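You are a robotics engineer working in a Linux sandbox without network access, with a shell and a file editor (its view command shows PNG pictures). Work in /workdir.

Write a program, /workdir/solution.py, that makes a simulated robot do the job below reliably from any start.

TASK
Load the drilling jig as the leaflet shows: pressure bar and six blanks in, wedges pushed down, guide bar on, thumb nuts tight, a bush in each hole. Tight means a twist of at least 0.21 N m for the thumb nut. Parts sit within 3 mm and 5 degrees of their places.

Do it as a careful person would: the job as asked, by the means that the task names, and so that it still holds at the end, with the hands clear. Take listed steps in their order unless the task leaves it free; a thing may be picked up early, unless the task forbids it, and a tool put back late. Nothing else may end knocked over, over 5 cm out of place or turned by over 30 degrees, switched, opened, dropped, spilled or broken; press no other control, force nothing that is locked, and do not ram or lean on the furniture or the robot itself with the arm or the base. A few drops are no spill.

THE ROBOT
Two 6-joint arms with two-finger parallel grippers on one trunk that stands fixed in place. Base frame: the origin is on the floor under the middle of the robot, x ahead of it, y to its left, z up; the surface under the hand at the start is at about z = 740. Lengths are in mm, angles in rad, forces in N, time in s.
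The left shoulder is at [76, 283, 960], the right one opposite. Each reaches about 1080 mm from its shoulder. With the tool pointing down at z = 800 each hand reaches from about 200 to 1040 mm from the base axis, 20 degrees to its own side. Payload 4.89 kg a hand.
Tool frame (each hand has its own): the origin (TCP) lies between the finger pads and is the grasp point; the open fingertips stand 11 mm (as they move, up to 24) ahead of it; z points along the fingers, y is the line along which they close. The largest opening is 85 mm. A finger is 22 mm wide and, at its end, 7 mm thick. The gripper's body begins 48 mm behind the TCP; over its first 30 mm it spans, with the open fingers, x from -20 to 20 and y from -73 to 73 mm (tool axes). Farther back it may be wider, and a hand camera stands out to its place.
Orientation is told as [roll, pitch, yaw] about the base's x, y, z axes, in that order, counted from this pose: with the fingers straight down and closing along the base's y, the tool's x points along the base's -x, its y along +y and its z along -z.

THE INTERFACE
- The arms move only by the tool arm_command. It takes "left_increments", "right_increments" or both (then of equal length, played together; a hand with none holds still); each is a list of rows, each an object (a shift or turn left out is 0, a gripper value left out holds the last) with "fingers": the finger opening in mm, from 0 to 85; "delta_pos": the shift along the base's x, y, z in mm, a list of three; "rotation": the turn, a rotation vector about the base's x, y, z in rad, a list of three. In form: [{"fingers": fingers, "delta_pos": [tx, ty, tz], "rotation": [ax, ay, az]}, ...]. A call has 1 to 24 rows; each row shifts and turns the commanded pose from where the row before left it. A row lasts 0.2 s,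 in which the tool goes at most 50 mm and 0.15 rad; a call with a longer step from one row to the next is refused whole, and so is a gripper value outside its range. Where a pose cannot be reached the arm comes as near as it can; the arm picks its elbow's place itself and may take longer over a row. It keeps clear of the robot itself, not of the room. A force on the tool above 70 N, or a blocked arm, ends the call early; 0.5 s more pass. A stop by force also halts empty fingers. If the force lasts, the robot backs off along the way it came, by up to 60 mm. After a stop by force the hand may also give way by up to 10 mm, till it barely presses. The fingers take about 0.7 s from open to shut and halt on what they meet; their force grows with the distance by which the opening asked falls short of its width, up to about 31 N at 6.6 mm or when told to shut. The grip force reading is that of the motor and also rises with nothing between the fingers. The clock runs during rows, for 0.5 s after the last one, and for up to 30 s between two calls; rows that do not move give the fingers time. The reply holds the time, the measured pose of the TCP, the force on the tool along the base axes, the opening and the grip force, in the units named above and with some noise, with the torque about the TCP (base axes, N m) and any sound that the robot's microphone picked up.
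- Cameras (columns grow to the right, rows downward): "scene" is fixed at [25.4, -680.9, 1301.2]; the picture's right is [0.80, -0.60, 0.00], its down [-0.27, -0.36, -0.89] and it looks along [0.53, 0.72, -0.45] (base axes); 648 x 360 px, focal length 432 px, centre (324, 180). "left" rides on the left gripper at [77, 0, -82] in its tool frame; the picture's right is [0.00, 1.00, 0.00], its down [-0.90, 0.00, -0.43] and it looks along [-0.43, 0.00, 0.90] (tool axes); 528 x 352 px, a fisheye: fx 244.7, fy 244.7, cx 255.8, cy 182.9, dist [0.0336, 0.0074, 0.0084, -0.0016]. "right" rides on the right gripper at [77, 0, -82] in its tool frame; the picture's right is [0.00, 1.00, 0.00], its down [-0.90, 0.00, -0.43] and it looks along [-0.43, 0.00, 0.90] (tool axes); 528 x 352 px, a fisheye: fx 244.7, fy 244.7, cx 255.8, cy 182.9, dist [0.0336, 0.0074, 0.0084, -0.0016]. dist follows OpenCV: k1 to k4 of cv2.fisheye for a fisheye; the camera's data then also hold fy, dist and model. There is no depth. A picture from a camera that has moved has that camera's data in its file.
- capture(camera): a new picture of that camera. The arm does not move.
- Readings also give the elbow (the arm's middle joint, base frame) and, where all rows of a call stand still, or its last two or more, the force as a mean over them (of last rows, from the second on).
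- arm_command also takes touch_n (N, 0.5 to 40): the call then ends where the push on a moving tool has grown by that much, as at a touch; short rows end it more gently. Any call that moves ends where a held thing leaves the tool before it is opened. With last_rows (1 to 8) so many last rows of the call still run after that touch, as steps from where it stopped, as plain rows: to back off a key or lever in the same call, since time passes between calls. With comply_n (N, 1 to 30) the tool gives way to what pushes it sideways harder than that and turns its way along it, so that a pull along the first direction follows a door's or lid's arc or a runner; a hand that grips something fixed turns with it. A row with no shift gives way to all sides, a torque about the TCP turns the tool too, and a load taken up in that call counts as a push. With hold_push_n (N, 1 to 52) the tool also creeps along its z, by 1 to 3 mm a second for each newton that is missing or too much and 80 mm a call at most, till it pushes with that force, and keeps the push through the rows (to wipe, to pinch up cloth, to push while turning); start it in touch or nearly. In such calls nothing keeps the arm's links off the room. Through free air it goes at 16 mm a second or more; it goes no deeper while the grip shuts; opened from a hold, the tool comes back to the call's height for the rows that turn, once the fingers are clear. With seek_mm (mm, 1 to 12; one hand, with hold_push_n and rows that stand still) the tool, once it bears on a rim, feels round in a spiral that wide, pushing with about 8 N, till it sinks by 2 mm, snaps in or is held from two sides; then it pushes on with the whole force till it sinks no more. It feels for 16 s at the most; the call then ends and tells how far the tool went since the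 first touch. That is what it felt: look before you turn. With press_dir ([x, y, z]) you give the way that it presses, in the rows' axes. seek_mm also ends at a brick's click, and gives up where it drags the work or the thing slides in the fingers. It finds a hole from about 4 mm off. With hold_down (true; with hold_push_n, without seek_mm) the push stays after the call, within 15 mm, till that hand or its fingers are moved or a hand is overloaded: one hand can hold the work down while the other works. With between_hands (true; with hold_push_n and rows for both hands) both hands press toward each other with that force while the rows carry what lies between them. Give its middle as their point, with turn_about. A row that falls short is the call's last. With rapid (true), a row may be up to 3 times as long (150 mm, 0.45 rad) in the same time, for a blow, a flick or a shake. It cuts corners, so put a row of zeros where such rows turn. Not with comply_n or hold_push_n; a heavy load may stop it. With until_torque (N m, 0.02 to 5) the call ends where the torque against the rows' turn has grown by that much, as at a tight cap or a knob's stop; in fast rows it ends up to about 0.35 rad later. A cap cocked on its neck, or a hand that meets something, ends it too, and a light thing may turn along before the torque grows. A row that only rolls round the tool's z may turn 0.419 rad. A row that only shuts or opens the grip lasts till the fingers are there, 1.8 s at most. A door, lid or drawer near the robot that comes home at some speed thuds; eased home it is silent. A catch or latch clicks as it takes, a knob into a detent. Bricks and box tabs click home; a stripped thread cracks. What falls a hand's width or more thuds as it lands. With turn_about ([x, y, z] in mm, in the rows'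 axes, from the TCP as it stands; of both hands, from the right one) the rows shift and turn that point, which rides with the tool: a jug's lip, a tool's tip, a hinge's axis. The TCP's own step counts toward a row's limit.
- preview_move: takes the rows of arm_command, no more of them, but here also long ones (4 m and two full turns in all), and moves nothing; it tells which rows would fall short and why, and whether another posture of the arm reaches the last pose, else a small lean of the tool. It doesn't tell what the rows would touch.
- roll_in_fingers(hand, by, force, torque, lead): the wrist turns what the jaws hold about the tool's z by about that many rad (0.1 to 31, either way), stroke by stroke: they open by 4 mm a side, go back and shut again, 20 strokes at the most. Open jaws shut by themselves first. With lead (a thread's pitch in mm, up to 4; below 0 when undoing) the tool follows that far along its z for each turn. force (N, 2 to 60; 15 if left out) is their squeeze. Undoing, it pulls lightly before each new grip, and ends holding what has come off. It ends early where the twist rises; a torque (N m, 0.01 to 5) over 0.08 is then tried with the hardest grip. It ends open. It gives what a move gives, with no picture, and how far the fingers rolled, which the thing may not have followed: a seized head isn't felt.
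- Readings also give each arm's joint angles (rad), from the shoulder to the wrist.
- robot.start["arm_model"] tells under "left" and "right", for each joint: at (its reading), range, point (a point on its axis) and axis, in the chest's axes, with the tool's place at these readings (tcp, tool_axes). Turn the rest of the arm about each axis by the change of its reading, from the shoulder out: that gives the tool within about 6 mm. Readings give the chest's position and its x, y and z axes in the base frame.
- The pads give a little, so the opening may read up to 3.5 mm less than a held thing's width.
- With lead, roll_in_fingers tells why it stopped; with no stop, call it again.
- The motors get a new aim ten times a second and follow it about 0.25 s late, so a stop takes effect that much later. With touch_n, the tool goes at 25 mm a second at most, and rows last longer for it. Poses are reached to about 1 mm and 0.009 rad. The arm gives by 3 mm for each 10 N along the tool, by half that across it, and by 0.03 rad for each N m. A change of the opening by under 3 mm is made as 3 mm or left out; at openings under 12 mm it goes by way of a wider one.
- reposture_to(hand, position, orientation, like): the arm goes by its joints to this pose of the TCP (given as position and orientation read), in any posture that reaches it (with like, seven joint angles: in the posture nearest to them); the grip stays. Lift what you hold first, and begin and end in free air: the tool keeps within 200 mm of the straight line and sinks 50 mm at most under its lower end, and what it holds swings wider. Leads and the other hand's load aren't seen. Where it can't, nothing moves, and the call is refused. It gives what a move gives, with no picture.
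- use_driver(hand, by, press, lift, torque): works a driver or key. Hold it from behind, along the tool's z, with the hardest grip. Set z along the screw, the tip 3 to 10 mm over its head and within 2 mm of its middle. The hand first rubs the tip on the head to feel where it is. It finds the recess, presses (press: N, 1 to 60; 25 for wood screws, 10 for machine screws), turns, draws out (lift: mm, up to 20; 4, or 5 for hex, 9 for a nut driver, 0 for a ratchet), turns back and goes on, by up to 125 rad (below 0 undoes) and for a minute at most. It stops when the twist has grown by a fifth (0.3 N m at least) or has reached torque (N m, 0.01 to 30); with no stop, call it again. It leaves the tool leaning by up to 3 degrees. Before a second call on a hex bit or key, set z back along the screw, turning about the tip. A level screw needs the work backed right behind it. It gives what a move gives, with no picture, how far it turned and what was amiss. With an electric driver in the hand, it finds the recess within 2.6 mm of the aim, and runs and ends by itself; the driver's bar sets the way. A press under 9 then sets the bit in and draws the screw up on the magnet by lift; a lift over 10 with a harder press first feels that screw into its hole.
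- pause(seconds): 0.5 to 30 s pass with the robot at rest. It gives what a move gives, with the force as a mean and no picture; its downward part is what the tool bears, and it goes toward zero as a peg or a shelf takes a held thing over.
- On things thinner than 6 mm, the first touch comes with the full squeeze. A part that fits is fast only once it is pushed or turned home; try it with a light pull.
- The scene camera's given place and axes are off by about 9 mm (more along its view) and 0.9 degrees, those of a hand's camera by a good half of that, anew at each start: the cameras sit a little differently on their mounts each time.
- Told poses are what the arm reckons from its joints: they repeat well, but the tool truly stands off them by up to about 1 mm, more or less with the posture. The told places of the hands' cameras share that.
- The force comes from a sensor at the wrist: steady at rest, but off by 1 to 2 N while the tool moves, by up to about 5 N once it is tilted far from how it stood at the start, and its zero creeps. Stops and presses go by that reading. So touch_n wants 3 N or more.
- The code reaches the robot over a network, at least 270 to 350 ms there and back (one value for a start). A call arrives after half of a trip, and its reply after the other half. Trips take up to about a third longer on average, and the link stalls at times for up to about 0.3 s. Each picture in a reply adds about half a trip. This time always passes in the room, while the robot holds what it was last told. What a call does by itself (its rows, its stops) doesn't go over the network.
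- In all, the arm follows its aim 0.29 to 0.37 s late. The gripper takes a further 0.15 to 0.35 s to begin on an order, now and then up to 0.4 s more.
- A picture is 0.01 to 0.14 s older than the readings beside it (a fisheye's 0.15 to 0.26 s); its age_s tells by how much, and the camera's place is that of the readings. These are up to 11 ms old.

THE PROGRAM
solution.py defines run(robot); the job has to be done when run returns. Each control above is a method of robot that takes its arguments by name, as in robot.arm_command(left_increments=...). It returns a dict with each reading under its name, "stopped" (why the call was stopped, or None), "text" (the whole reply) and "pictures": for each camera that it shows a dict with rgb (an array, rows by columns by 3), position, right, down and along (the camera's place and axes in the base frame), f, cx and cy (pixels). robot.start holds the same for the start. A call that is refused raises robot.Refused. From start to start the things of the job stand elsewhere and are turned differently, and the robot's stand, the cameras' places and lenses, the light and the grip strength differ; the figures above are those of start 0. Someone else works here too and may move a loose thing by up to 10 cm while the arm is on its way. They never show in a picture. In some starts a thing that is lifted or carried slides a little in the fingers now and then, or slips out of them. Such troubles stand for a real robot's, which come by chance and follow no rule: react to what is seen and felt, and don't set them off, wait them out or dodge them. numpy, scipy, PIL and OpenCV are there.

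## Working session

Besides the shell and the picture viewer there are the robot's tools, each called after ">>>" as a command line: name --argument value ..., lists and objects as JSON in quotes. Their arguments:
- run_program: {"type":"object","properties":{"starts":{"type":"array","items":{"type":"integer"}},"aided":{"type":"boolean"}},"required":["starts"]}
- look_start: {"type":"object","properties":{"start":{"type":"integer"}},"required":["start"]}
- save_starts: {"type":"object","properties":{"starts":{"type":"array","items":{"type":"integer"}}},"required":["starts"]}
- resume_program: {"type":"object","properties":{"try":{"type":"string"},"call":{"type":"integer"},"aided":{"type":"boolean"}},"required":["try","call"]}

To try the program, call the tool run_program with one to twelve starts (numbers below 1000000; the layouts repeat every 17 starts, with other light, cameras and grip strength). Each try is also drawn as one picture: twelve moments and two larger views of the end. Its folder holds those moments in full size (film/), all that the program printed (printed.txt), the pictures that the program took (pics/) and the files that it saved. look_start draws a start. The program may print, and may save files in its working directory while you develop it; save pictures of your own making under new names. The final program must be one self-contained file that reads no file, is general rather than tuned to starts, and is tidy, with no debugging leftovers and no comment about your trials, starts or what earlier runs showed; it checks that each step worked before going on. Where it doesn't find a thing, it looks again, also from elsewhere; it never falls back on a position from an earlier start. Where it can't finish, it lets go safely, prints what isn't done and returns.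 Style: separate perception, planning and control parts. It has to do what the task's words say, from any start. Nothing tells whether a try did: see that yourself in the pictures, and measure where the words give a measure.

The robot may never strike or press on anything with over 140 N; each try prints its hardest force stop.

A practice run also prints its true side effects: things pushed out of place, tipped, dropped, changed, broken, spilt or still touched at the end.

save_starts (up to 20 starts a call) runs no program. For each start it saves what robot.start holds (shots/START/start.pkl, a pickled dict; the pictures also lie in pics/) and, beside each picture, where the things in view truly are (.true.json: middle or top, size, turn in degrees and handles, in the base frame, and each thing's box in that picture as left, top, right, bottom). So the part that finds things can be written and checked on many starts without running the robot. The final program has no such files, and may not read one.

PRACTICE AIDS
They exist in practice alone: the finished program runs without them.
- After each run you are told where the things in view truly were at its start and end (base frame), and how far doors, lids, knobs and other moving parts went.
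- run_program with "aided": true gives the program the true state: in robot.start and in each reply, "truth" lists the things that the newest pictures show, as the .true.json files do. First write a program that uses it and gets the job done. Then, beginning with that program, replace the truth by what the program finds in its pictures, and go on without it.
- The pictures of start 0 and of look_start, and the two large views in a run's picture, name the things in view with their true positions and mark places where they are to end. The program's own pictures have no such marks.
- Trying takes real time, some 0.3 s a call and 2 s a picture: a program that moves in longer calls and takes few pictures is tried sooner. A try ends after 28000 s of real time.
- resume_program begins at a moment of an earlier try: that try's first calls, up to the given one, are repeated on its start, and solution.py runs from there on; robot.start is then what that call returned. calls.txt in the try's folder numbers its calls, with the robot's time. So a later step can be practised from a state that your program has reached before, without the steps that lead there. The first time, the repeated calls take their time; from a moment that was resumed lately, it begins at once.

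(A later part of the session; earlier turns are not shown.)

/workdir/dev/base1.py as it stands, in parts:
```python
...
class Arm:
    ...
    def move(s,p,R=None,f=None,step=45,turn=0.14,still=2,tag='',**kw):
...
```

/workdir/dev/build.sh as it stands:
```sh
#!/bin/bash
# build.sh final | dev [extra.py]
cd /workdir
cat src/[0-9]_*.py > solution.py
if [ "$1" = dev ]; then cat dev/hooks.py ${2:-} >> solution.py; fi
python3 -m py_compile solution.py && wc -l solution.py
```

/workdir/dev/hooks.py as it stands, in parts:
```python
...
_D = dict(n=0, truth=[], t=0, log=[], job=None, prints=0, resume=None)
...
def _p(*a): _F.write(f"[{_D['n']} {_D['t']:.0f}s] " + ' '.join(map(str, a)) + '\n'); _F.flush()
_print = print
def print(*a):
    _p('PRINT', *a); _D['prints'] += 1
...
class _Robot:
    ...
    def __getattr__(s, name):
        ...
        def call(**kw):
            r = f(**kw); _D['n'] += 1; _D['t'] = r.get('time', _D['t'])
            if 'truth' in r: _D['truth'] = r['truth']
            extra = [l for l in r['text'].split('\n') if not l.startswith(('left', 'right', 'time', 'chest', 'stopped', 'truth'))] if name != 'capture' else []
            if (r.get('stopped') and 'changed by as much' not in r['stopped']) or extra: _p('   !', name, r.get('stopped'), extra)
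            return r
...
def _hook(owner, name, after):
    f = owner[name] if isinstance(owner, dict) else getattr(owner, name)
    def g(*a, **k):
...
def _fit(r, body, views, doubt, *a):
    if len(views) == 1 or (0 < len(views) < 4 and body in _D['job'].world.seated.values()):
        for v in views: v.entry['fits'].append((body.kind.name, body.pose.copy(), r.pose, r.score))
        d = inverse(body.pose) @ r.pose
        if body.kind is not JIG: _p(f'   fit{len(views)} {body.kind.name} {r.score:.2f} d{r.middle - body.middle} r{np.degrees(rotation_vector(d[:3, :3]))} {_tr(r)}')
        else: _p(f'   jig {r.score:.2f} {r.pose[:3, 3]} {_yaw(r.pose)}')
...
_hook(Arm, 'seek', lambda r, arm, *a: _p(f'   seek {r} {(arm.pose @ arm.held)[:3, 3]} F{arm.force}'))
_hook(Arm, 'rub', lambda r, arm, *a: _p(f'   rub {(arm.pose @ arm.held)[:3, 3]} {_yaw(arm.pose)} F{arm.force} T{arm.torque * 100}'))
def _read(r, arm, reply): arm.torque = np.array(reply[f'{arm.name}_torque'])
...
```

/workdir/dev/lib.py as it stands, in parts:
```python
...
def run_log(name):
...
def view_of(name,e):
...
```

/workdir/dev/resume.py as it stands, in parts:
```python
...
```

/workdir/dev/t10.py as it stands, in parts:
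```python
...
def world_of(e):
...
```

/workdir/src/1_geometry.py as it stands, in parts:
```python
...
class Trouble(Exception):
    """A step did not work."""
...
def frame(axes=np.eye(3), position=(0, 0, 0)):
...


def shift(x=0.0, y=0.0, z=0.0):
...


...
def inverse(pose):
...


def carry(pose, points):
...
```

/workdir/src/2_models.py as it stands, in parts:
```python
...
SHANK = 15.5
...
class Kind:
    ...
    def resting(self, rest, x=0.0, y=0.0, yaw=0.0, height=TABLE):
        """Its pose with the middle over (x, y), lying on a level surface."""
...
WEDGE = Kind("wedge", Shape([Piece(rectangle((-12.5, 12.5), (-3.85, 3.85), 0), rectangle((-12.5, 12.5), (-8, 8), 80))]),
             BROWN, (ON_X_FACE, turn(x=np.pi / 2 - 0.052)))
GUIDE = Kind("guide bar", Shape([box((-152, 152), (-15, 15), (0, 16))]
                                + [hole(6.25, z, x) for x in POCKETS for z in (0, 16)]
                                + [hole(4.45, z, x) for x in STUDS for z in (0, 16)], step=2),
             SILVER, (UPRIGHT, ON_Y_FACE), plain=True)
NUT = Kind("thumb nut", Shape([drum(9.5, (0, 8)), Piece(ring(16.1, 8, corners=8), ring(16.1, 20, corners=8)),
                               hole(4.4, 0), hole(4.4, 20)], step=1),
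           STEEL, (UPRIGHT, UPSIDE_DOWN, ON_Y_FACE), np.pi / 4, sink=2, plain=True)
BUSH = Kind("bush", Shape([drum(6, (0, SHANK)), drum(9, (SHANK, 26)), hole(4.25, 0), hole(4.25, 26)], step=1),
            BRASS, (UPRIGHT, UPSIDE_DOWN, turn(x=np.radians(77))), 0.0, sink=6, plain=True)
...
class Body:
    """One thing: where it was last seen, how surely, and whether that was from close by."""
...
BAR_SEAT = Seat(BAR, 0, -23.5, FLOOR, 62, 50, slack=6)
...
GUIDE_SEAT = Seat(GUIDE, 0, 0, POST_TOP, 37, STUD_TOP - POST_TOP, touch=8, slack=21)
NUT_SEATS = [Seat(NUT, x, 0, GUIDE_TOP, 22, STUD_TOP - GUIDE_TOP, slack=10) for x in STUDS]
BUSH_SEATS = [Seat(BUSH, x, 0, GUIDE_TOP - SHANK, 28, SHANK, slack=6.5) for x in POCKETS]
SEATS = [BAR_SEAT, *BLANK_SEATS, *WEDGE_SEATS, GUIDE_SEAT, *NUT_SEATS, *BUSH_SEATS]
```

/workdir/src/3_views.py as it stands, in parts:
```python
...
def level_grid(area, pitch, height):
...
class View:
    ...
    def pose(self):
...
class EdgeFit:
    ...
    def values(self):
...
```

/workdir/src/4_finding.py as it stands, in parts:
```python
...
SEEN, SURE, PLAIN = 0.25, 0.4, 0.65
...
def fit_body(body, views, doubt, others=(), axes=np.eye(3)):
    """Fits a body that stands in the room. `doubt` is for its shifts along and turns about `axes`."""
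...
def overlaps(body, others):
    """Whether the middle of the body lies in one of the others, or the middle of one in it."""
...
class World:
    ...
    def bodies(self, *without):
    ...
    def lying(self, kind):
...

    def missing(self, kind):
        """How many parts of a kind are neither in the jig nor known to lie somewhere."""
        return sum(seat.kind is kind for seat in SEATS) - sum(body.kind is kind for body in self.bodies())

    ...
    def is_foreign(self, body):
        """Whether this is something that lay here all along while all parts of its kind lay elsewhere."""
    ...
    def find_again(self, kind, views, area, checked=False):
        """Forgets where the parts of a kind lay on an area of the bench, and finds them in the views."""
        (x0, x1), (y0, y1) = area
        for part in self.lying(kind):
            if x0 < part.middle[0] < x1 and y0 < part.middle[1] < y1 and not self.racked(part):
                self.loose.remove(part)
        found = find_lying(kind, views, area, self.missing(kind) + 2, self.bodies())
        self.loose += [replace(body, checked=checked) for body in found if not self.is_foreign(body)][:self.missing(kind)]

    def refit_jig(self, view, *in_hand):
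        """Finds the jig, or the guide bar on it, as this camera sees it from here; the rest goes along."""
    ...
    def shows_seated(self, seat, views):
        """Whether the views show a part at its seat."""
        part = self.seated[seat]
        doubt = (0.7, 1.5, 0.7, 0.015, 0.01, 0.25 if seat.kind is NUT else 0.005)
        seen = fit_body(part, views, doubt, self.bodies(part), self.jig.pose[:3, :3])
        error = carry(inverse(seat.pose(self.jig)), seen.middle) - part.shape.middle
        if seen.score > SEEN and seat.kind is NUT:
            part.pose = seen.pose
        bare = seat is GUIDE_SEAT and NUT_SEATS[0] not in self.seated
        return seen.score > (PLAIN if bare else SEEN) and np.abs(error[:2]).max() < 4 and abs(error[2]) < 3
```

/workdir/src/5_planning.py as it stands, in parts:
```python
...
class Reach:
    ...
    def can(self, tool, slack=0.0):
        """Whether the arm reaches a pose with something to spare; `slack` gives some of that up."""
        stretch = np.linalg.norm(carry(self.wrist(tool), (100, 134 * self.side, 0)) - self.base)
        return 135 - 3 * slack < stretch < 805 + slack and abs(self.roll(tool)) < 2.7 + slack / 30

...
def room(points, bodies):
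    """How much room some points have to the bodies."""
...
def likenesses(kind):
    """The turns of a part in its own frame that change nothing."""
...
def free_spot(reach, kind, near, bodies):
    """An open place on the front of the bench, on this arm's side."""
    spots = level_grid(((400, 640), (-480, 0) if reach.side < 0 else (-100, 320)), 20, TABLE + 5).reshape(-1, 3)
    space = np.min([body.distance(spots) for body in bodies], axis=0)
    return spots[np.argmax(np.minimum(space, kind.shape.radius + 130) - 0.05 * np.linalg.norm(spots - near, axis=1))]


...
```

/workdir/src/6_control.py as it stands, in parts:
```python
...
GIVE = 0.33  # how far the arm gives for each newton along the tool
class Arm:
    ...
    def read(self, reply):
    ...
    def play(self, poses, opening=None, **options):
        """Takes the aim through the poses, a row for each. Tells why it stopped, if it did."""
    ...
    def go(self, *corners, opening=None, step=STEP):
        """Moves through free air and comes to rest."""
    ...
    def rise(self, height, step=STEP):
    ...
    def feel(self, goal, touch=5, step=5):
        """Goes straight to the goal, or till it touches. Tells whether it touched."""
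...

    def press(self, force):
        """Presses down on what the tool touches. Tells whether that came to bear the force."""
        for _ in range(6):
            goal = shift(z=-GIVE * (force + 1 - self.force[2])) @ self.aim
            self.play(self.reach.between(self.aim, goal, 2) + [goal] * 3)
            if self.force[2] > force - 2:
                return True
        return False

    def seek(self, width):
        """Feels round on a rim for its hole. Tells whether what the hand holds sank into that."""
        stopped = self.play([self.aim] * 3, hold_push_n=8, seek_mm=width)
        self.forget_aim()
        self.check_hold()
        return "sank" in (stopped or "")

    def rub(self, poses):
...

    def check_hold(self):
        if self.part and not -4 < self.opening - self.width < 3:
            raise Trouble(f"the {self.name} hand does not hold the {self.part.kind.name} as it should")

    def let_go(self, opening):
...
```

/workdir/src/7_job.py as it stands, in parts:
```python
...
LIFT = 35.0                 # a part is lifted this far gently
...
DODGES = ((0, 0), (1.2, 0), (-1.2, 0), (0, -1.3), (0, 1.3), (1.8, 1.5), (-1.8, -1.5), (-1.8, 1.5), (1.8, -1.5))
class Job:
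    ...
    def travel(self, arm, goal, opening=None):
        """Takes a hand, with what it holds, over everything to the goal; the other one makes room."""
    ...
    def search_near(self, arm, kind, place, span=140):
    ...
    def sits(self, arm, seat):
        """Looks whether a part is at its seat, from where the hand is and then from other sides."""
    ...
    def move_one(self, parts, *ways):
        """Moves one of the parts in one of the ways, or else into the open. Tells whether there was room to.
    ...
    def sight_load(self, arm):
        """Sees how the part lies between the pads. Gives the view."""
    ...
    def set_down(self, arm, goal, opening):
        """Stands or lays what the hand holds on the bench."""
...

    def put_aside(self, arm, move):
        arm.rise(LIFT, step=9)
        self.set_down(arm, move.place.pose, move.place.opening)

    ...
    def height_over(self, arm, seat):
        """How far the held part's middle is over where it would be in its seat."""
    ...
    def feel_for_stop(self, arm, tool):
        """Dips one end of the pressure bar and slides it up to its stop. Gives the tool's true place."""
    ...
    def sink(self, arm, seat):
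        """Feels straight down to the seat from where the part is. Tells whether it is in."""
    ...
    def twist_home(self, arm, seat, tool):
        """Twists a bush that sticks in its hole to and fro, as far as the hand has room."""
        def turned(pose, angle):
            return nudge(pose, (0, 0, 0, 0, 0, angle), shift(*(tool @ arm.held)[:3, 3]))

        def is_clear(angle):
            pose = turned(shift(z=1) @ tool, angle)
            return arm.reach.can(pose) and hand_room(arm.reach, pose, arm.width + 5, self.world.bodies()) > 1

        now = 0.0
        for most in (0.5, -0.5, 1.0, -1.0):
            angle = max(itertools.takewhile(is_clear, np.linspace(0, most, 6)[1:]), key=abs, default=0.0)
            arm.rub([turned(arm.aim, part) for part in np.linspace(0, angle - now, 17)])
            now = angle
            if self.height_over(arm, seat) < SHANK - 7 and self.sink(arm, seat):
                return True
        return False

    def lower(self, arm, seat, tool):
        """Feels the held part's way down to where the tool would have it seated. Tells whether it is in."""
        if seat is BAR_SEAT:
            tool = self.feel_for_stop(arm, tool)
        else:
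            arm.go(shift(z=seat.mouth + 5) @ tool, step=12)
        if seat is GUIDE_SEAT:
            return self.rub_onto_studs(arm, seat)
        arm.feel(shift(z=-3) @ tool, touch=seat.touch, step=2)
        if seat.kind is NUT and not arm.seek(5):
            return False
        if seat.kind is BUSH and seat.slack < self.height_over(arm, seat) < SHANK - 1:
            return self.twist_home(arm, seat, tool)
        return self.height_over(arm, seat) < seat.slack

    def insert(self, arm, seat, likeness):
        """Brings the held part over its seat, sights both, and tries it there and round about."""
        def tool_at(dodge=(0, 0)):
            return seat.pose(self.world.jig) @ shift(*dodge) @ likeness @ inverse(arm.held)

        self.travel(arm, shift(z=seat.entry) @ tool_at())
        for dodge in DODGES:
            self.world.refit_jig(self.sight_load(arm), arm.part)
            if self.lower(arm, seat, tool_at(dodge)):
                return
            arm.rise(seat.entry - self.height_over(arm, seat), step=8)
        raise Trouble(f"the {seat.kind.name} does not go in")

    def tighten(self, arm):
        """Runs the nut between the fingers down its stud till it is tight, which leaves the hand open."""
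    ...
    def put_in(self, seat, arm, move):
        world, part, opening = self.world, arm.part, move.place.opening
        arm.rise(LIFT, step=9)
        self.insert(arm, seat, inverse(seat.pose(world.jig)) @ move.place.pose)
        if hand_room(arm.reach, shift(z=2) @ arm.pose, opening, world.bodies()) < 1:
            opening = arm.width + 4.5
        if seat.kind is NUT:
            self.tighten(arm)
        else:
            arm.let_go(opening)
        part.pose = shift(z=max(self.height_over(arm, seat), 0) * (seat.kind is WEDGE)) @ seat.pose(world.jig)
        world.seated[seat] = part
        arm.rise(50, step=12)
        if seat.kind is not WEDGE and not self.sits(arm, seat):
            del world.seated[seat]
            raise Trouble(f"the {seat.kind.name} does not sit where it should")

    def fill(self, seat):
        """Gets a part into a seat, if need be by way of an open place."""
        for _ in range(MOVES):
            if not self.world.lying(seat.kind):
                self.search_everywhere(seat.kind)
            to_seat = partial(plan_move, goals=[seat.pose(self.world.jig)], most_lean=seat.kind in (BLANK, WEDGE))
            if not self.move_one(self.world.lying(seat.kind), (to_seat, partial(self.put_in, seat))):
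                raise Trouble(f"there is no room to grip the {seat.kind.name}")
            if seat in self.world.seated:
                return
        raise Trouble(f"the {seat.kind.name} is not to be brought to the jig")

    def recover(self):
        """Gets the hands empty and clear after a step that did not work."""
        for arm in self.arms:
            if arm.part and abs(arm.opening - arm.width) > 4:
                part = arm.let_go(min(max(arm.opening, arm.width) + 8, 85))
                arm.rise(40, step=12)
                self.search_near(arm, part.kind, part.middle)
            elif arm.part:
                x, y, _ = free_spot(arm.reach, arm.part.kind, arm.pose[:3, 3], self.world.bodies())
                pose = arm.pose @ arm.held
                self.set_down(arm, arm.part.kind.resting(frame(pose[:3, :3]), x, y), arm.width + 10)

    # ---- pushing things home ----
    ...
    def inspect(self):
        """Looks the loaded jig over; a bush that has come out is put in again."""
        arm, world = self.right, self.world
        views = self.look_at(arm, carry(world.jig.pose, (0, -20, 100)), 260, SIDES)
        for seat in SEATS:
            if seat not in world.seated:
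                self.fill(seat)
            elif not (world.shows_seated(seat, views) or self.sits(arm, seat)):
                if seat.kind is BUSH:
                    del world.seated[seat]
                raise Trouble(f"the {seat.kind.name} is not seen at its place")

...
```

```bash
cd /workdir; grep -h "screw True" runs/044*/log.txt runs/032*/log.txt | awk '{print $5}' | sort | tr '\n' ' '; cat > dev/t11.py <<'EOF'
exec(open('/workdir/dev/t10.py').read().split('for d in')[0])
def search(w,seat,views):
    part=w.seated.pop(seat,None)
    doubt=(0.3,0.3 if seat.kind in (NUT,BUSH,GUIDE) else 1.5,3,0.015,0.01,0.25 if seat.kind is NUT else 0.005)
    fits=[fit_body(Body(seat.kind,shift(z=h)@seat.pose(w.jig)),views,doubt,w.bodies(),w.jig.pose[:3,:3]) for h in np.arange(0,seat.mouth+1,7)]
    if part: w.seated[seat]=part
    b=max(fits,key=lambda b:b.score); f=lambda b:f'{b.pose[2,3]-seat.pose(w.jig)[2,3]:+.1f}({b.score:.2f})'
    return f(fits[0]),f(b)
import collections
for d in sorted(glob.glob('runs/044_start*'))[:6]:
    L=run_log(d); prev=set(); out=collections.defaultdict(list)
    for n,e in L.items():
        now=set(e['state']['seated']); new=list(now-prev); prev=now
        if not new: continue
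        w=world_of(e); v=view_of(d,e); w.refit_jig(v); seat=SEATS[new[0]]
        if seat.kind is not WEDGE: out[seat.kind.name].append(search(w,seat,[v])[0])
        if new[0]+1<len(SEATS) and new[0]+1 not in now:
            nxt=SEATS[new[0]+1]; out['empty '+nxt.kind.name].append(search(w,nxt,[v])[1])
    print(d[5:])
    for k,o in out.items(): print('  ',k,*o)
EOF
python3 dev/t11.py
```

```text
z894.7 z895.9 z896.4 z896.4 z896.6 z896.8 z897.0 z897.1 z897.4 z897.6 z897.6 z898.0 z898.2 z898.2 z898.3 z899.0 z899.0 z899.4 z899.8 z899.8 z900.0 z900.6 044_start48
   pressure bar -5.5(0.86)
   empty blank +28.3(0.57) +35.0(0.35) +34.7(0.36) +35.8(0.35) +35.5(0.36) +36.1(0.39)
   blank -1.0(0.71) -1.3(0.74) -0.8(0.75) -0.8(0.75) -0.9(0.74) -0.8(0.73)
   empty wedge +0.9(0.53) -0.0(0.00)
   empty guide bar +0.0(0.00)
   guide bar +0.2(0.92)
   empty thumb nut -0.0(0.00) +0.0(0.00)
   thumb nut -0.3(0.61) -0.2(0.69)
   empty bush +0.0(0.00) +5.8(0.08) +0.7(0.05) -0.5(0.05) -0.2(0.06) +8.4(0.07)
   bush +0.2(0.72) +0.2(0.81) +0.8(0.75) +0.9(0.84) -0.2(0.71) -0.1(0.75)
044_start49
   pressure bar -6.1(0.88)
   empty blank +5.0(0.35) +60.3(0.45) +40.0(0.43) +22.1(0.29) +58.0(0.31) +26.4(0.46)
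   blank -1.7(0.75) -1.4(0.78) -1.5(0.78) -1.5(0.79) -1.3(0.73) -1.7(0.80)
   empty wedge +41.0(0.23) +41.5(0.36)
   empty guide bar +0.0(0.00)
   guide bar +0.1(0.96)
   empty thumb nut +0.0(0.00) -0.0(0.00)
   thumb nut -0.5(0.69) -0.1(0.75)
   empty bush +9.3(0.09) -0.4(0.06) -1.4(0.05) -1.5(0.05) -0.7(0.06) -0.6(0.05)
   bush +0.3(0.88) -0.5(0.78) +0.2(0.81) +0.4(0.85) +0.0(0.84) +0.2(0.85)
044_start50
   pressure bar -5.1(0.95)
   empty blank -1.6(0.23) +34.0(0.31) +35.9(0.38) +57.5(0.32) +38.6(0.35) +37.8(0.34)
   blank -1.2(0.71) -1.2(0.77) -1.4(0.74) -0.6(0.78) -0.8(0.76) -1.2(0.75)
   empty wedge -4.6(0.49) +40.4(0.43)
   empty guide bar +0.0(0.00)
   guide bar -0.1(0.97)
   empty thumb nut -0.0(0.00)
044_start51
   pressure bar -4.9(0.87)
   empty blank +37.1(0.13) +32.5(0.38) +33.7(0.36) +34.2(0.36) +34.6(0.35) +33.3(0.39)
   blank -1.2(0.77) -0.4(0.73) -1.4(0.75) -1.0(0.76) -0.3(0.75) -0.8(0.72)
   empty wedge -3.8(0.51) +49.7(0.38)
   empty guide bar +0.0(0.00)
   guide bar +0.1(0.94)
   empty thumb nut +0.0(0.00) +0.0(0.00)
   thumb nut -0.5(0.72) -0.9(0.78)
   empty bush -7.0(0.08) -3.7(0.05) -1.8(0.05) -1.0(0.05) +0.5(0.06) -1.9(0.05)
   bush +0.4(0.76) +0.0(0.80) -0.1(0.82) +0.4(0.89) +0.3(0.80) +0.6(0.85)
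044_start54
   pressure bar -5.5(0.90)
   empty blank +35.4(0.04) +53.2(0.30) +38.1(0.26) +53.0(0.32) +52.8(0.32) +36.8(0.33)
   blank -0.8(0.69) -0.8(0.71) -0.8(0.69) -0.1(0.71) -0.6(0.77) -0.3(0.76)
   empty wedge +0.5(0.43) +45.9(0.28)
   empty guide bar -0.0(0.00)
   guide bar -0.0(0.96)
   empty thumb nut -0.0(0.00) +0.0(0.00)
   thumb nut +1.4(0.72) -0.1(0.76)
   empty bush +9.6(0.10) +7.8(0.06) -1.4(0.06) +1.3(0.06) +1.0(0.07) -0.7(0.06)
   bush +1.1(0.85) +0.9(0.79) +1.0(0.87) +1.7(0.90) +0.2(0.85) +1.1(0.86)
044_start55
   pressure bar -4.4(0.92)
   empty blank +4.0(0.14) +36.7(0.33) +36.6(0.43) +35.5(0.42) +37.0(0.43) +38.0(0.37)
   blank -0.8(0.67) -0.6(0.74) -0.8(0.76) -1.5(0.73) -0.9(0.74) -1.4(0.75)
   empty wedge -1.9(0.62) +0.0(0.00)
   empty guide bar +2.4(0.30)
   guide bar -0.2(0.96)
   empty thumb nut -0.0(0.00) -0.0(0.00)
   thumb nut -0.2(0.75) -0.6(0.80)
   empty bush +9.7(0.09) -3.8(0.06) +1.2(0.05) -1.0(0.05) +0.8(0.06) -1.0(0.06)
   bush -0.1(0.78) +0.4(0.88) +0.1(0.85) +0.7(0.89) +4.0(0.84) +0.5(0.87)
```

```bash
cd /workdir; cp -r src src.bak_0540; python3 - <<'EOF'
import re
def sub(path, old, new):
    s=open(path).read(); assert s.count(old)==1,(path,old,s.count(old)); open(path,'w').write(s.replace(old,new))
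C='src/6_control.py'; J='src/7_job.py'; F='src/4_finding.py'; P='src/5_planning.py'; M='src/2_models.py'
sub(P,'return 135 - 3 * slack < stretch','return 185 - 2 * slack < stretch')
sub(P,'level_grid(((400, 640)','level_grid(((420, 650)')
sub(C,'''    def press(self, force):''','''    def lift(self, height):
        """Lifts what the hand holds. Tells whether that came free."""
        if self.feel(shift(z=height) @ self.aim, touch=20):
            return False
        self.go(self.aim)
        return True

    def press(self, force):''')
sub(C,'''Tells whether what the hand holds sank into that."""''','''Tells whether what the hand holds is then caught in that."""''')
sub(C,'''        return "sank" in (stopped or "")
''','''        return "sank" in (stopped or "") or self.is_caught()

    def is_caught(self):
        """Takes the load off the tool, and feels whether it is held from two sides."""
        place = self.pose
        self.aim = shift(*-GIVE * self.force * (0.5, 0.5, 1)) @ place
        self.play([place] * 3)
        return all(self.feel(shift(y=side) @ place, step=1) for side in (4.5, -4.5))
''')
sub(C,'''    def check_hold(self):
        if self.part and not -4 < self.opening - self.width < 3:
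''','''    def holds(self):
        return -4 < self.opening - self.width < 3

    def check_hold(self):
        if self.part and not self.holds():
''')
# world
sub(F,'''    def missing(self, kind):''','''    def stands_in(self, part, seat):
        return np.hypot(*carry(inverse(seat.pose(self.jig)), part.middle)[:2]) < 6

    def parts_for(self, seat):
        """The loose parts that may go into a seat: all of its kind, unless one stands in it already."""
        return [part for part in self.lying(seat.kind) if self.stands_in(part, seat)] or self.lying(seat.kind)

    def missing(self, kind):''')
sub(F,'''        self.loose += [replace(body, checked=checked) for body in found if not self.is_foreign(body)][:self.missing(kind)]
''','''        found = self.find_in_seat(kind, views) + [body for body in found if not self.is_foreign(body)]
        self.loose += [replace(body, checked=checked) for body in found[:self.missing(kind)]]

    def fit_in_seat(self, seat, pose, views):
        """Fits a part that stands in a seat at about this pose. Round a hole or stud, its height shows well."""
        spin = 0.25 if seat.kind is NUT else 0.005
        doubt = (0.3, 0.3, 3, 0.004, 0.004, spin) if seat.kind in (NUT, BUSH) else (0.7, 1.5, 0.7, 0.015, 0.01, spin)
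        return fit_body(Body(seat.kind, pose), views, doubt, self.bodies(self.seated.get(seat)), self.jig.pose[:3, :3])

    def find_in_seat(self, kind, views):
        """The part, if any, that stands at some height in the next free seat of its kind."""
        for seat in SEATS:
            if seat.kind is kind and seat not in self.seated and self.missing(kind):
                best = max((self.fit_in_seat(seat, shift(z=height) @ seat.pose(self.jig), views)
                            for height in np.arange(0, seat.mouth, 4)), key=lambda body: body.score)
                return [best] if best.score > (SURE if kind in (NUT, BUSH) else 0.55) and not overlaps(best, self.loose) else []
        return []
''')
sub(F,'''        doubt = (0.7, 1.5, 0.7, 0.015, 0.01, 0.25 if seat.kind is NUT else 0.005)
        seen = fit_body(part, views, doubt, self.bodies(part), self.jig.pose[:3, :3])
''','''        seen = self.fit_in_seat(seat, part.pose, views)
''')
sub(F,'abs(error[2]) < 3','abs(error[2]) < 2.8')
# job
sub(J,'''    def put_aside(self, arm, move):
        arm.rise(LIFT, step=9)
''','''    def lift_out(self, arm, height=LIFT):
        if not arm.lift(height):
            raise Trouble(f"the {arm.part.kind.name} is stuck")

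    def put_aside(self, arm, move):
        self.lift_out(arm)
''')
sub(J,'''        """Twists a bush that sticks in its hole to and fro, as far as the hand has room."""''','''        """Twists a bush that sticks in its hole to and fro, as far as the hand has room, till it is down."""''')
sub(J,'''            if self.height_over(arm, seat) < SHANK - 7 and self.sink(arm, seat):
                return True
        return False
''','''            if self.height_over(arm, seat) < 2.5:
                break
        return self.sink(arm, seat)
''')
sub(J,'''        """Feels the held part's way down to where the tool would have it seated. Tells whether it is in."""
        if seat is BAR_SEAT:
            tool = self.feel_for_stop(arm, tool)
        else:
            arm.go(shift(z=seat.mouth + 5) @ tool, step=12)
        if seat is GUIDE_SEAT:''','''        """Feels the held part's way down to where the tool would have it seated. Tells whether it is in."""
        if seat is GUIDE_SEAT:''')
sub(J,'seat.slack < self.height_over(arm, seat) < SHANK - 1','2.5 < self.height_over(arm, seat) < SHANK - 1')
sub(J,'''        self.travel(arm, shift(z=seat.entry) @ tool_at())
        for dodge in DODGES:
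            self.world.refit_jig(self.sight_load(arm), arm.part)
            if self.lower(arm, seat, tool_at(dodge)):
                return
            arm.rise(seat.entry - self.height_over(arm, seat), step=8)
''','''        self.lift_out(arm)
        self.travel(arm, shift(z=seat.entry) @ tool_at())
        for dodge in DODGES:
            self.world.refit_jig(self.sight_load(arm), arm.part)
            tool = tool_at(dodge)
            if seat is BAR_SEAT:
                tool = self.feel_for_stop(arm, tool)
            else:
                arm.go(shift(z=seat.mouth + 5) @ tool, step=12)
            if self.lower(arm, seat, tool):
                return
            self.lift_out(arm, seat.entry - self.height_over(arm, seat))
''')
sub(J,'''        world, part, opening = self.world, arm.part, move.place.opening
        arm.rise(LIFT, step=9)
        self.insert(arm, seat, inverse(seat.pose(world.jig)) @ move.place.pose)
''','''        """Puts the held part into its seat and leaves it there. If it is then not seen there, it is sought."""
        world, part, opening = self.world, arm.part, move.place.opening
        if not (world.stands_in(part, seat) and self.lower(arm, seat, shift(z=-self.height_over(arm, seat)) @ arm.aim)):
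            self.insert(arm, seat, inverse(seat.pose(world.jig)) @ move.place.pose)
''')
sub(J,'''            del world.seated[seat]
            raise Trouble(f"the {seat.kind.name} does not sit where it should")
''','''            self.search_near(arm, seat.kind, world.seated.pop(seat).middle)
''')
sub(J,'if not self.move_one(self.world.lying(seat.kind), (to_seat','if not self.move_one(self.world.parts_for(seat), (to_seat')
sub(J,'''        for arm in self.arms:
            if arm.part and abs(arm.opening - arm.width) > 4:
                part = arm.let_go(min(max(arm.opening, arm.width) + 8, 85))
                arm.rise(40, step=12)
                self.search_near(arm, part.kind, part.middle)
            elif arm.part:
                x, y, _ = free_spot(arm.reach, arm.part.kind, arm.pose[:3, 3], self.world.bodies())
                pose = arm.pose @ arm.held
                self.set_down(arm, arm.part.kind.resting(frame(pose[:3, :3]), x, y), arm.width + 10)
''','''        for arm in self.arms:
            if arm.part and arm.holds() and arm.lift(LIFT):
                x, y, _ = free_spot(arm.reach, arm.part.kind, arm.pose[:3, 3], self.world.bodies())
                pose = arm.pose @ arm.held
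                self.set_down(arm, arm.part.kind.resting(frame(pose[:3, :3]), x, y), arm.width + 10)
            elif arm.part:
                part = arm.let_go(min(max(arm.opening, arm.width) + 8, 85))
                arm.rise(40, step=12)
                self.search_near(arm, part.kind, part.middle)
''')
sub(J,'''                if seat.kind is BUSH:
                    del world.seated[seat]
''','''                if seat.kind in (NUT, BUSH):
                    self.search_near(arm, seat.kind, world.seated.pop(seat).middle)
''')
sub(J,'''a bush that has come out is put in again.''','''a nut or bush that is not home is put in again.''')
H='dev/hooks.py'
sub(H,"    if len(views) == 1 or (0 < len(views) < 4 and body in _D['job'].world.seated.values()):","    if len(views) == 1 or (0 < len(views) < 4 and a[1:]):")
sub(H,"if not l.startswith(('left', 'right', 'time', 'chest', 'stopped', 'truth'))]","if not l.startswith(('left_', 'right_', 'time', 'chest', 'stopped', 'truth')) and 'stops so far' not in l and 'joints allow' not in l]")
sub(H,"_hook(Arm, 'rub',","_hook(Arm, 'is_caught', lambda r, arm: _p('   CAUGHT', r))\n_hook(World, 'find_in_seat', lambda r, *a: _p('   in seat', [(b.middle, round(b.score, 2)) for b in r]))\n_hook(World, 'shows_seated', lambda r, w, seat, views: r or _p('   NOT SHOWN', seat.kind.name, seat.x))\n_hook(Arm, 'rub',")
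EOF
grep -h "stops so far" runs/044_start50/log.txt | head -2; grep -n "^\[37[0-9]" runs/044_start55/log.txt | grep -v "stops so far" | cut -c1-200;  grep "^\[38[0-9]" runs/044_start55/log.txt | grep -v "stops so far" | cut -c1-200
```

```text
[262 685s]    ! arm_command stopped in row 4 (right hand): the force on the tool passed its limit at 110 N (the readings are from after the stop); the commanded pose is now the measured one ['stops so far: 1, the hardest at 110 N']
[263 687s]    ! arm_command stopped in row 4 (right hand): the force on the tool passed its limit at 80 N (the readings are from after the stop); the commanded pose is now the measured one ['stops so far: 2, the hardest at 110 N']
200:[372 1237s]    held bush 0.55 w18.0 F[-0.5  1.1  0.6] T[-12.  -4.   0.]  err[ 0.1 -0.1  0. ] tilt1
201:[372 1237s]    fit1 guide bar 0.87 d[ 0.5 -0.2  0.3] r[-0. -0.  0.] err[-0.   0.4 -0.5] tilt0
202:[374 1241s]    feel True rest[-0.  -0.  16.2] rot[ 0.1 -0.2 -0. ] F[-1.   0.6  1.1] w18.0
203:[375 1246s]    rub [639.  -81.7 889.2] -101.2 F[-4.1  2.3  2.3] T[-1. 12. -1.]
204:[376 1252s]    rub [639.4 -81.3 885.5] -135.3 F[-1.9  1.2  3.4] T[-8. -4. 12.]
205:[377 1253s]    feel True rest[0.  0.  8.5] rot[ 0.  0. -0.] F[-0.9  1.2  1.4] w17.6
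[380 1257s]    fit1 guide bar 0.83 d[-0.  -0.2 -0.1] r[-0. -0.  0.] err[-0.   0.1 -0.6] tilt0
[380 1257s]    fit1 bush 0.83 d[1.4 0.7 0.5] r[-0.1 -0.1 -0. ] err[ 1.4  0.8 -4.5] tilt1
[380 1257s] PLAN bush 85 right seat from [ 887.6 -325.1  753. ] cost 0.0 0.1 0.4 yaw -0>50 slant 0>0 open 32 28
[382 1262s]    fit1 bush 0.76 d[0.5 0.4 0. ] r[0. 0. 0.] err[0.1 0.3 0. ] tilt0
[384 1266s]    feel False rest[ 0.4 -0.5  0.6] rot[ 0.1 -0.4 -0.4] F[-0.6  0.9  1.2] w31.6
[388 1275s]    held bush 0.59 w18.0 F[-0.3  0.9  0.4] T[-8.  1. -1.]  err[ 0.   0.3 -0.3] tilt0
[388 1275s]    fit1 guide bar 0.82 d[-0.2  0.4  0.1] r[-0. -0.  0.] err[-0.2  0.5 -0.4] tilt0
```

```bash
cd /workdir; python3 - <<'EOF'
def sub(path, old, new):
    s=open(path).read(); assert s.count(old)==1,(path,old,s.count(old)); open(path,'w').write(s.replace(old,new))
J='src/7_job.py'
sub(J,'''        self.lift_out(arm)
        self.travel(arm, shift(z=seat.entry) @ tool_at())
''','''        self.travel(arm, shift(z=seat.entry) @ tool_at())
''')
sub(J,'''        if not (world.stands_in(part, seat) and self.lower(arm, seat, shift(z=-self.height_over(arm, seat)) @ arm.aim)):
            self.insert(arm, seat, inverse(seat.pose(world.jig)) @ move.place.pose)
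''','''        if arm.lift(LIFT):
            self.insert(arm, seat, inverse(seat.pose(world.jig)) @ move.place.pose)
        elif not (world.stands_in(part, seat) and self.lower(arm, seat, shift(z=-self.height_over(arm, seat)) @ arm.aim)):
            raise Trouble(f"the {seat.kind.name} is stuck")
''')
EOF
cat > dev/ex55.py <<'EOF'
def _exp(self):
    arm, world, seat = self.right, self.world, BUSH_SEATS[4]
    if not self.sits(arm, seat):
        self.search_near(arm, seat.kind, world.seated.pop(seat).middle)
_steps = Job.steps
Job.steps = lambda self: [('exp', partial(_exp, self)), ('f', partial(self.fill, BUSH_SEATS[4])), *_steps(self)[-2:]]
EOF
python3 dev/resume.py 044_start55 380 dev/ex55.py views
```

```text
1877 solution.py
```

>>> resume_program --try "runs/044_start55" --call 380 --aided true

```text
start 55: the program ran to its end; ended at 1365 s after 48 calls; force stops 0; side effects: none; picture: runs/046_start55/film.png
truly, at the start (base frame, mm): pressure bar middle [437.0, -106.0, 765.0], turned 178.0 degrees; guide bar middle [628.0, -240.0, 748.0], turned 0.0 degrees; slat blank middle [430.0, 261.0, 806.0], turned -85.0 degrees; slat blank middle [478.0, 264.0, 806.0], turned -85.0 degrees; slat blank middle [526.0, 268.0, 806.0], turned -85.0 degrees; slat blank middle [574.0, 272.0, 806.0], turned -85.0 degrees; slat blank middle [530.0, 213.0, 806.0], turned -85.0 degrees; slat blank middle [578.0, 216.0, 806.0], turned -85.0 degrees; clamping wedge middle [435.0, 205.0, 786.0], turned -85.0 degrees; clamping wedge middle [482.0, 209.0, 786.0], turned -85.0 degrees; drill bush middle [888.0, -325.0, 753.0], turned -24.0 degrees; drill bush middle [776.0, -189.0, 753.0], turned 153.0 degrees; drill bush middle [733.0, -149.0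, 753.0], turned 138.0 degrees; drill bush middle [570.0, -404.0, 753.0], turned 79.0 degrees; drill bush middle [716.0, -22.0, 753.0], turned 136.0 degrees; drill bush middle [343.0, -254.0, 753.0], turned -73.0 degrees
truly, at the end (base frame, mm): pressure bar middle [617.0, -30.0, 785.0], turned -90.0 degrees; guide bar middle [639.0, -31.0, 888.0], turned 90.0 degrees; slat blank middle [638.0, -115.0, 820.0], turned -90.0 degrees; slat blank middle [638.0, -81.0, 820.0], turned -90.0 degrees; slat blank middle [638.0, -13.0, 820.0], turned -90.0 degrees; slat blank middle [638.0, 55.0, 820.0], turned -90.0 degrees; slat blank middle [638.0, 21.0, 820.0], turned -90.0 degrees; slat blank middle [638.0, -47.0, 820.0], turned -90.0 degrees; clamping wedge middle [603.0, 20.0, 806.0], turned -90.0 degrees; clamping wedge middle [603.0, -81.0, 806.0], turned -90.0 degrees; drill bush middle [639.0, -116.0, 894.0], turned 26.0 degrees; drill bush middle [639.0, 20.0, 894.0], turned -148.0 degrees; drill bush middle [639.0, -82.0, 894.0], turned -143.0 degrees; drill bush middle [639.0, -48.0, 894.0], turned 138.0 degrees; drill bush middle [639.0, 55.0, 894.0], turned 152.0 degrees; drill bush middle [639.0, -14.0, 894.0], turned -33.0 degrees
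428 end; cpu 6 seated 18
```

```bash
cd /workdir; cut -c1-230 runs/046_start55/log.txt | head -60
```

```text
[381 0s]    fit1 guide bar 0.83 d[-0.1  0.  -0.1] r[-0. -0.  0.] err[-0.1  0.4 -0.6] tilt0
[381 0s]    fit1 bush 0.85 d[ 0.1 -0.1  4.1] r[-0.  0. -0.] err[ 0.1  0.3 -1.1] tilt1
[381 0s]    NOT SHOWN bush 51
[387 1270s]    fit3 bush 0.85 d[ 0.  -0.4  5.2] r[-0.  0.  0.] err[-0.   0.   0.1] tilt1
[387 1270s]    NOT SHOWN bush 51
[394 1287s] found bush 
[394 1287s]    fit3 bush 0.82 d[ 0.  -0.5  5.2] r[-0.  0. -0.] err[-0.  -0.1  0. ] tilt1
[394 1287s]    fit3 bush 0.82 d[ 0.  -0.5  1.2] r[-0.  0. -0.] err[-0.  -0.1  0.1] tilt1
[394 1287s]    fit3 bush 0.82 d[ 0.  -0.5 -2.7] r[-0.  0. -0.] err[-0.  -0.1  0.1] tilt1
[394 1287s]    fit3 bush 0.82 d[ 0.  -0.5 -6.7] r[-0.  0. -0.] err[-0.  -0.1  0.2] tilt1
[394 1287s]    in seat [(array([639. , -82.1, 898.2]), 0.82)]
[394 1287s] PLAN bush 51 right seat from [639.  -82.1 898.2] cost 0.0 0.2 0.3 yaw 70>60 slant 0>0 open 32 28
[396 1294s]    fit1 bush 0.87 d[ 0.1 -0.2  0. ] r[0. 0. 0.] err[ 0.1 -0.3  0.2] tilt1
[398 1299s]    feel False rest[-0.2 -1.4 -0.1] rot[ 0.2  0.  -0.1] F[-0.7  1.   1. ] w31.9
[400 1302s]    feel True rest[ -0.8  -1.4 -34.3] rot[ 0.2  0.1 -0.1] F[-2.5 -0.6  1.4] w18.0
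[401 1304s]    feel True rest[-0.8 -1.5  9.1] rot[ 0.2  0.  -0.1] F[-0.4  0.6  0.9] w18.0
[402 1309s]    rub [638.3 -82.  882.2] -81.4 F[-1.1  0.5  5.6] T[-7.  0. -2.]
[403 1310s]    feel True rest[-0.1  0.1  5.1] rot[ 0.1 -0.2 -0. ] F[0.2 1.  1.2] w18.0
[406 1314s]    fit1 guide bar 0.92 d[-0.3  0.1 -0. ] r[ 0.  0. -0.] err[-0.4  0.5 -0.7] tilt0
[406 1314s]    fit1 bush 0.89 d[ 0.2 -0.   0.7] r[-0. -0.  0.] err[-0.3  0.5 -0.4] tilt0
[406 1314s] PLAN bush 85 right seat from [ 887.6 -325.1  753. ] cost 0.0 0.1 0.4 yaw -0>50 slant 0>0 open 32 28
[408 1319s]    fit1 bush 0.75 d[0.5 0.4 0. ] r[0. 0. 0.] err[0.1 0.3 0. ] tilt0
[410 1324s]    feel False rest[ 0.3 -0.   0.1] rot[-0.4  0.  -0.2] F[-0.4  1.2  1.1] w32.4
[412 1328s]    feel False rest[ 0.1 -0.1 -0.3] rot[-0.4  0.  -0.2] F[-0.2  1.2  0. ] w18.0
[415 1334s]    held bush 0.61 w18.0 F[-0.6  1.1  0.7] T[-8. -3. -1.]  err[-0.1  0.7  0.3] tilt1
[415 1334s]    fit1 guide bar 0.82 d[ 0.3 -0.1  0.1] r[-0. -0.  0.] err[-0.2  0.5 -0.6] tilt0
[417 1340s]    feel True rest[0.  0.1 4.8] rot[ 0.1  0.  -0.1] F[-0.4  1.1  1.1] w18.0
[420 1344s]    fit1 guide bar 0.79 d[ 0.3  0.1 -0.1] r[-0. -0.  0.] err[ 0.1  0.6 -0.7] tilt0
[420 1344s]    fit1 bush 0.87 d[ 0.  -0.1  0.9] r[ 0. -0. -0.] err[ 0.2  0.5 -0.3] tilt0
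[426 1356s]    fit3 pressure bar 0.86 d[-0.9 -0.  -0.4] r[-1.  -0.1 -0. ] err[ 0.4 -0.5 -1.4] tilt1
[426 1356s]    fit3 blank 0.73 d[ 0.6  0.1 -0. ] r[ 0.1 -0.   0. ] err[ 0.5 -0.3 -1.1] tilt0
[426 1356s]    fit3 blank 0.66 d[ 0.4  0.2 -0. ] r[-0.  0.  0.] err[ 0.2 -0.3 -1.1] tilt0
[426 1356s]    fit3 blank 0.71 d[ 0.5  0.2 -0. ] r[-0.1  0.1 -0. ] err[ 0.2 -0.2 -1.1] tilt0
[426 1356s]    fit3 blank 0.74 d[ 0.3  0.5 -0. ] r[-0.1  0.1  0. ] err[ 0.   0.  -1.1] tilt0
[426 1356s]    fit3 blank 0.76 d[ 0.2  0.3 -0. ] r[-0.1 -0.2 -0.1] err[-0.2 -0.2 -1.1] tilt0
[426 1356s]    fit3 blank 0.75 d[ 0.1  0.3 -0. ] r[ 0. -0. -0.] err[-0.2 -0.1 -1.1] tilt0
[426 1356s]    fit3 wedge 0.46 d[-1.2 -0.2  0.1] r[0.5 0.2 0. ] err[-0.5 -0.7 -1.9] tilt2
[426 1356s]    fit3 wedge 0.48 d[-1.5 -0.1  0.1] r[ 0.2 -0.  -0. ] err[-1.   0.4 -2. ] tilt3
[426 1356s]    fit3 guide bar 0.77 d[-0.2  0.1  0.4] r[-0.3 -0.2 -0.1] err[-0.1  0.7 -0.3] tilt0
[426 1356s]    fit3 thumb nut 0.72 d[-0.1  0.1  0.3] r[ 0.  -0.   0.7] 
[426 1356s]    fit3 thumb nut 0.76 d[-0.1 -0.1  0.8] r[ 0.   0.  -0.3] 
[426 1356s]    fit3 bush 0.84 d[-0.2  0.1  0.3] r[ 0. -0.  0.] err[-0.2 -0.4 -0.9] tilt0
[426 1356s]    fit3 bush 0.85 d[ 0.  -0.4  0.4] r[-0.  0. -0.] err[ 0.   0.2 -0.7] tilt0
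[426 1356s]    fit3 bush 0.85 d[-0.  -0.5  0.6] r[-0.  0.  0.] err[ 0.   0.1 -0.5] tilt0
[426 1356s]    fit3 bush 0.83 d[-0.1 -0.3  0.8] r[0. 0. 0.] err[-0.   0.2 -0.4] tilt0
[426 1356s]    fit3 bush 0.85 d[-0.2 -0.4  0.9] r[ 0.  0. -0.] err[-0.   0.2 -0.2] tilt0
[426 1356s]    fit3 bush 0.84 d[-0.2 -0.2  0.9] r[0. 0. 0.] err[-0.   0.4 -0.3] tilt0
[428 1364s] PRINT end; cpu 6 seated 18
```

```bash
cd /workdir; cat > dev/ex50.py <<'EOF'
def _exp(self):
    arm, w, seat = self.right, self.world, NUT_SEATS[0]
    like = max(likenesses(NUT), key=lambda l: np.trace((inverse(seat.pose(w.jig) @ l) @ arm.pose @ arm.held)[:3, :3]))
    for k in range(5):
        w.refit_jig(self.sight_load(arm), arm.part)
        tool = seat.pose(w.jig) @ like @ inverse(arm.held)
        if k == 3: tool = shift(x=7) @ tool
        arm.go(shift(z=seat.mouth + 5) @ tool, step=12)
        if k == 3:
            arm.feel(shift(z=-3) @ tool, touch=seat.touch, step=2); _print('off', arm.is_caught())
        else:
            r = self.lower(arm, seat, tool); _print(k, r, self.height_over(arm, seat), arm.is_caught())
        if k == 4 or not arm.lift(seat.entry - self.height_over(arm, seat)): break
    self.tighten(arm); _print(self.height_over(arm, seat))
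    _print(open('log.txt').read()[:5000])
Job.steps = lambda self: [('exp', partial(_exp, self))]
Job.recover = lambda self: None
Job.withdraw = lambda self: None
ATTEMPTS = 1
EOF
python3 dev/resume.py 044_start50 257 dev/ex50.py
```

```text
1890 solution.py
```

>>> resume_program --try "runs/044_start50" --call 257 --aided true

```text
start 50: the program ran to its end; ended at 906 s after 44 calls; force stops 0; side effects: none; picture: runs/047_start50/film.png
truly, at the start (base frame, mm): pressure bar middle [405.0, 60.0, 765.0], turned 8.0 degrees; guide bar middle [619.0, -150.0, 748.0], turned 2.0 degrees; slat blank middle [503.0, 335.0, 806.0], turned -81.0 degrees; slat blank middle [550.0, 342.0, 806.0], turned -81.0 degrees; slat blank middle [598.0, 350.0, 806.0], turned -81.0 degrees; slat blank middle [645.0, 357.0, 806.0], turned -81.0 degrees; slat blank middle [606.0, 294.0, 806.0], turned -81.0 degrees; slat blank middle [654.0, 302.0, 806.0], turned -81.0 degrees; clamping wedge middle [511.0, 279.0, 786.0], turned -81.0 degrees; clamping wedge middle [559.0, 287.0, 786.0], turned -81.0 degrees; drill bush middle [600.0, -323.0, 753.0], turned 177.0 degrees; drill bush middle [542.0, -240.0, 753.0], turned -57.0 degrees; drill bush middle [763.0, 71.0, 753.0], turned -116.0 degrees; drill bush middle [406.0, -44.0, 753.0], turned 160.0 degrees; drill bush middle [578.0, -360.0, 753.0], turned 112.0 degrees; drill bush middle [758.0, -305.0, 753.0], turned -21.0 degrees
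truly, at the end (base frame, mm): pressure bar middle [617.0, 69.0, 785.0], turned 90.0 degrees; guide bar middle [638.0, 70.0, 888.0], turned 90.0 degrees; slat blank middle [638.0, -15.0, 820.0], turned -90.0 degrees; slat blank middle [638.0, 87.0, 820.0], turned -90.0 degrees; slat blank middle [638.0, 155.0, 820.0], turned -90.0 degrees; slat blank middle [638.0, 121.0, 820.0], turned -90.0 degrees; slat blank middle [638.0, 19.0, 820.0], turned -90.0 degrees; slat blank middle [638.0, 53.0, 820.0], turned -90.0 degrees; clamping wedge middle [603.0, 19.0, 806.0], turned -90.0 degrees; clamping wedge middle [603.0, 121.0, 806.0], turned -90.0 degrees; drill bush middle [600.0, -323.0, 753.0], turned 177.0 degrees; drill bush middle [542.0, -240.0, 753.0], turned -57.0 degrees; drill bush middle [763.0, 71.0, 753.0], turned -116.0 degrees; drill bush middle [406.0, -44.0, 753.0], turned 160.0 degrees; drill bush middle [578.0, -360.0, 753.0], turned 112.0 degrees; drill bush middle [758.0, -305.0, 753.0], turned -21.0 degrees
.] F[-0.7 -0.2 -0.8] w29.5
[276 694s]    held thumb nut 0.70 w29.5 F[-0.5 -0.2 -0.6] T[ 4. -9. -3.]  
[276 694s]    fit1 guide bar 0.85 d[-0.4 -0.   0.1] r[ 0. -0.  0.] err[-0.1  1.2  0.2] tilt0
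[278 698s]    feel True rest[-0.2 -1.1 10.7] rot[ 0.3 -0.1  0. ] F[-0.6 -0.5  0.7] w29.5
[279 702s]    ! arm_command stopped in row 3 (right hand): it sank and bears again, or is held from two sides; the commanded pose is now the measured one ['the right tool went since the first touch: [0.0, -0.1, 0.0]']
[279 702s]    seek True [638.  205.2 903.8] F[0.5 0.3 1. ]
[281 706s]    feel True rest[ 0.  -4.5  0. ] rot[0. 0. 0.] F[-0.1 -1.2  0.2] w29.5
[282 707s]    feel True rest[0.  4.5 0. ] rot[0. 0. 0.] F[0.1 0.6 0.2] w29.5
[282 707s]    CAUGHT True
[283 709s]    feel False rest[0.2 0.3 0.4] rot[0.  0.1 0.1] F[-0.9 -0.6 -0.7] w29.5
[285 710s]    held thumb nut 0.72 w29.5 F[-0.7 -0.1 -0.7] T[  3. -12.  -2.]  
[285 710s]    fit1 guide bar 0.85 d[ 0.1  0.3 -0. ] r[-0.  0. -0.] err[-0.   1.4  0.2] tilt0
[287 715s]    feel True rest[-0.3 -0.7 13.1] rot[0.3 0.1 0. ] F[-0.5 -0.3  0.4] w29.5
[289 718s]    feel False rest[-0.2 -0.1  0. ] rot[-0.5 -0.1  0. ] F[-0.7 -1.6  0.1] w29.5
[289 718s]    CAUGHT False
[290 720s]    feel False rest[-0.2 -0.1 -0.1] rot[-0.5 -0.1  0. ] F[-0.9 -1.1 -0.7] w29.5
[292 722s]    held thumb nut 0.71 w29.5 F[-0.2 -0.9 -0.9] T[13. -5. -2.]  
[292 722s]    fit1 guide bar 0.86 d[ 0.  -0.3 -0.1] r[ 0. -0.  0.] err[0.  1.2 0.1] tilt0
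[294 726s]    feel True rest[ 0.4  0.4 13.4] rot[-0.3 -0.   0. ] F[-0.6 -0.5  0.8] w29.5
[295 732s]    ! arm_command stopped in row 3 (right hand): it sank and bears again, or is held from two sides; the commanded pose is now the measured one ['the right tool went since the first touch: [-0.6, -1.4, -2.7]']
[295 732s]    seek True [638.  205.2 903.7] F[-0.7 -0.8  0.7]
[297 735s]    feel True rest[ 0.  -4.5  0. ] rot[0. 0. 0.] F[-0.4 -0.9 -0.1] w29.5
[298 737s]    feel True rest[0.  4.5 0. ] rot[ 0.  -0.  -0.1] F[ 0.   0.7 -1. ] w29.5
[298 737s]    CAUGHT True
[299 805s]    ! roll_in_fingers None ['fingers rolled: 18.5', 'strokes: 7']
[299 805s]    screw False z899.7 F[-0.4 -0.9 -0.1] w44.4
[300 869s]    ! roll_in_fingers None ['fingers rolled: 15.708', 'strokes: 6']
[300 869s]    screw False z897.8 F[-1.  -0.3  0. ] w44.4
[301 906s]    ! roll_in_fingers the twist at the wrist rose to the torque asked for ['fingers rolled: 3.491', 'strokes: 4']
[301 906s]    screw True z897.0 F[-0.1 -0.5  0. ] w44.4

301 end; cpu 1 seated 10
```

```bash
cd /workdir; head -5 runs/047_start50/printed.txt | cut -c1-200; grep -E "seek|CAUGHT" runs/047_start50/log.txt | cut -c1-200 | head -8; grep -v "stops so far" runs/044_start50/log.txt | sed -n '/^\[22[5-9]/,/^\[243/p' | cut -c1-220
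```

```text
0 True 7.763821498042603 True
1 True 7.889360137835979 True
2 True 7.712792276211303 True
off False
4 True 7.782746830680594 True
[261 669s]    seek True [638.1 205.2 904. ] F[-0.1  0.   0.2]
[264 674s]    CAUGHT True
[270 686s]    seek True [638.  205.4 903.9] F[0.4 0.1 0.8]
[273 691s]    CAUGHT True
[279 702s]    seek True [638.  205.2 903.8] F[0.5 0.3 1. ]
[282 707s]    CAUGHT True
[289 718s]    CAUGHT False
[295 732s]    seek True [638.  205.2 903.7] F[-0.7 -0.8  0.7]
[225 582s]    feel True rest[-0.1 -0.5 12.1] rot[0.1 0.1 0. ] F[-0.2 -0.2  0.2] w39.6
[225 582s] PRINT trouble: the fingers met something over the guide bar
[225 582s] PLAN guide bar 0 right seat from [ 619.4 -153.   748. ] cost 0.0 0.9 0.4 yaw 3>90 slant 0>0 open 40 40
[228 586s]    fit1 guide bar 0.08 d[ 0.6 -6.2  0. ] r[0.  0.  0.4] err[ 92.  -23.2   0. ] tilt0
[235 603s] found guide bar 0.81[ 528. -135.]z1
[235 603s]    foreign False [ 528.1 -134.9  748. ]
[235 603s] PLAN guide bar 0 right seat from [ 528.1 -134.9  748. ] cost 0.0 0.1 0.3 yaw 4>90 slant 0>0 open 44 40
[237 610s]    fit1 guide bar 0.98 d[0.2 0.  0. ] r[ 0.  0. -0.] err[0.3 1.1 0. ] tilt0
[239 615s]    feel False rest[-0.8  0.  -0.1] rot[ 0.   0.  -0.2] F[-0.3 -0.4  0.1] w43.5
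[243 624s]    held guide bar 0.89 w30.0 F[-0.5 -0.3 -3.4] T[  7. -10.   2.]  err[0.5 0.5 0.5] tilt0
```

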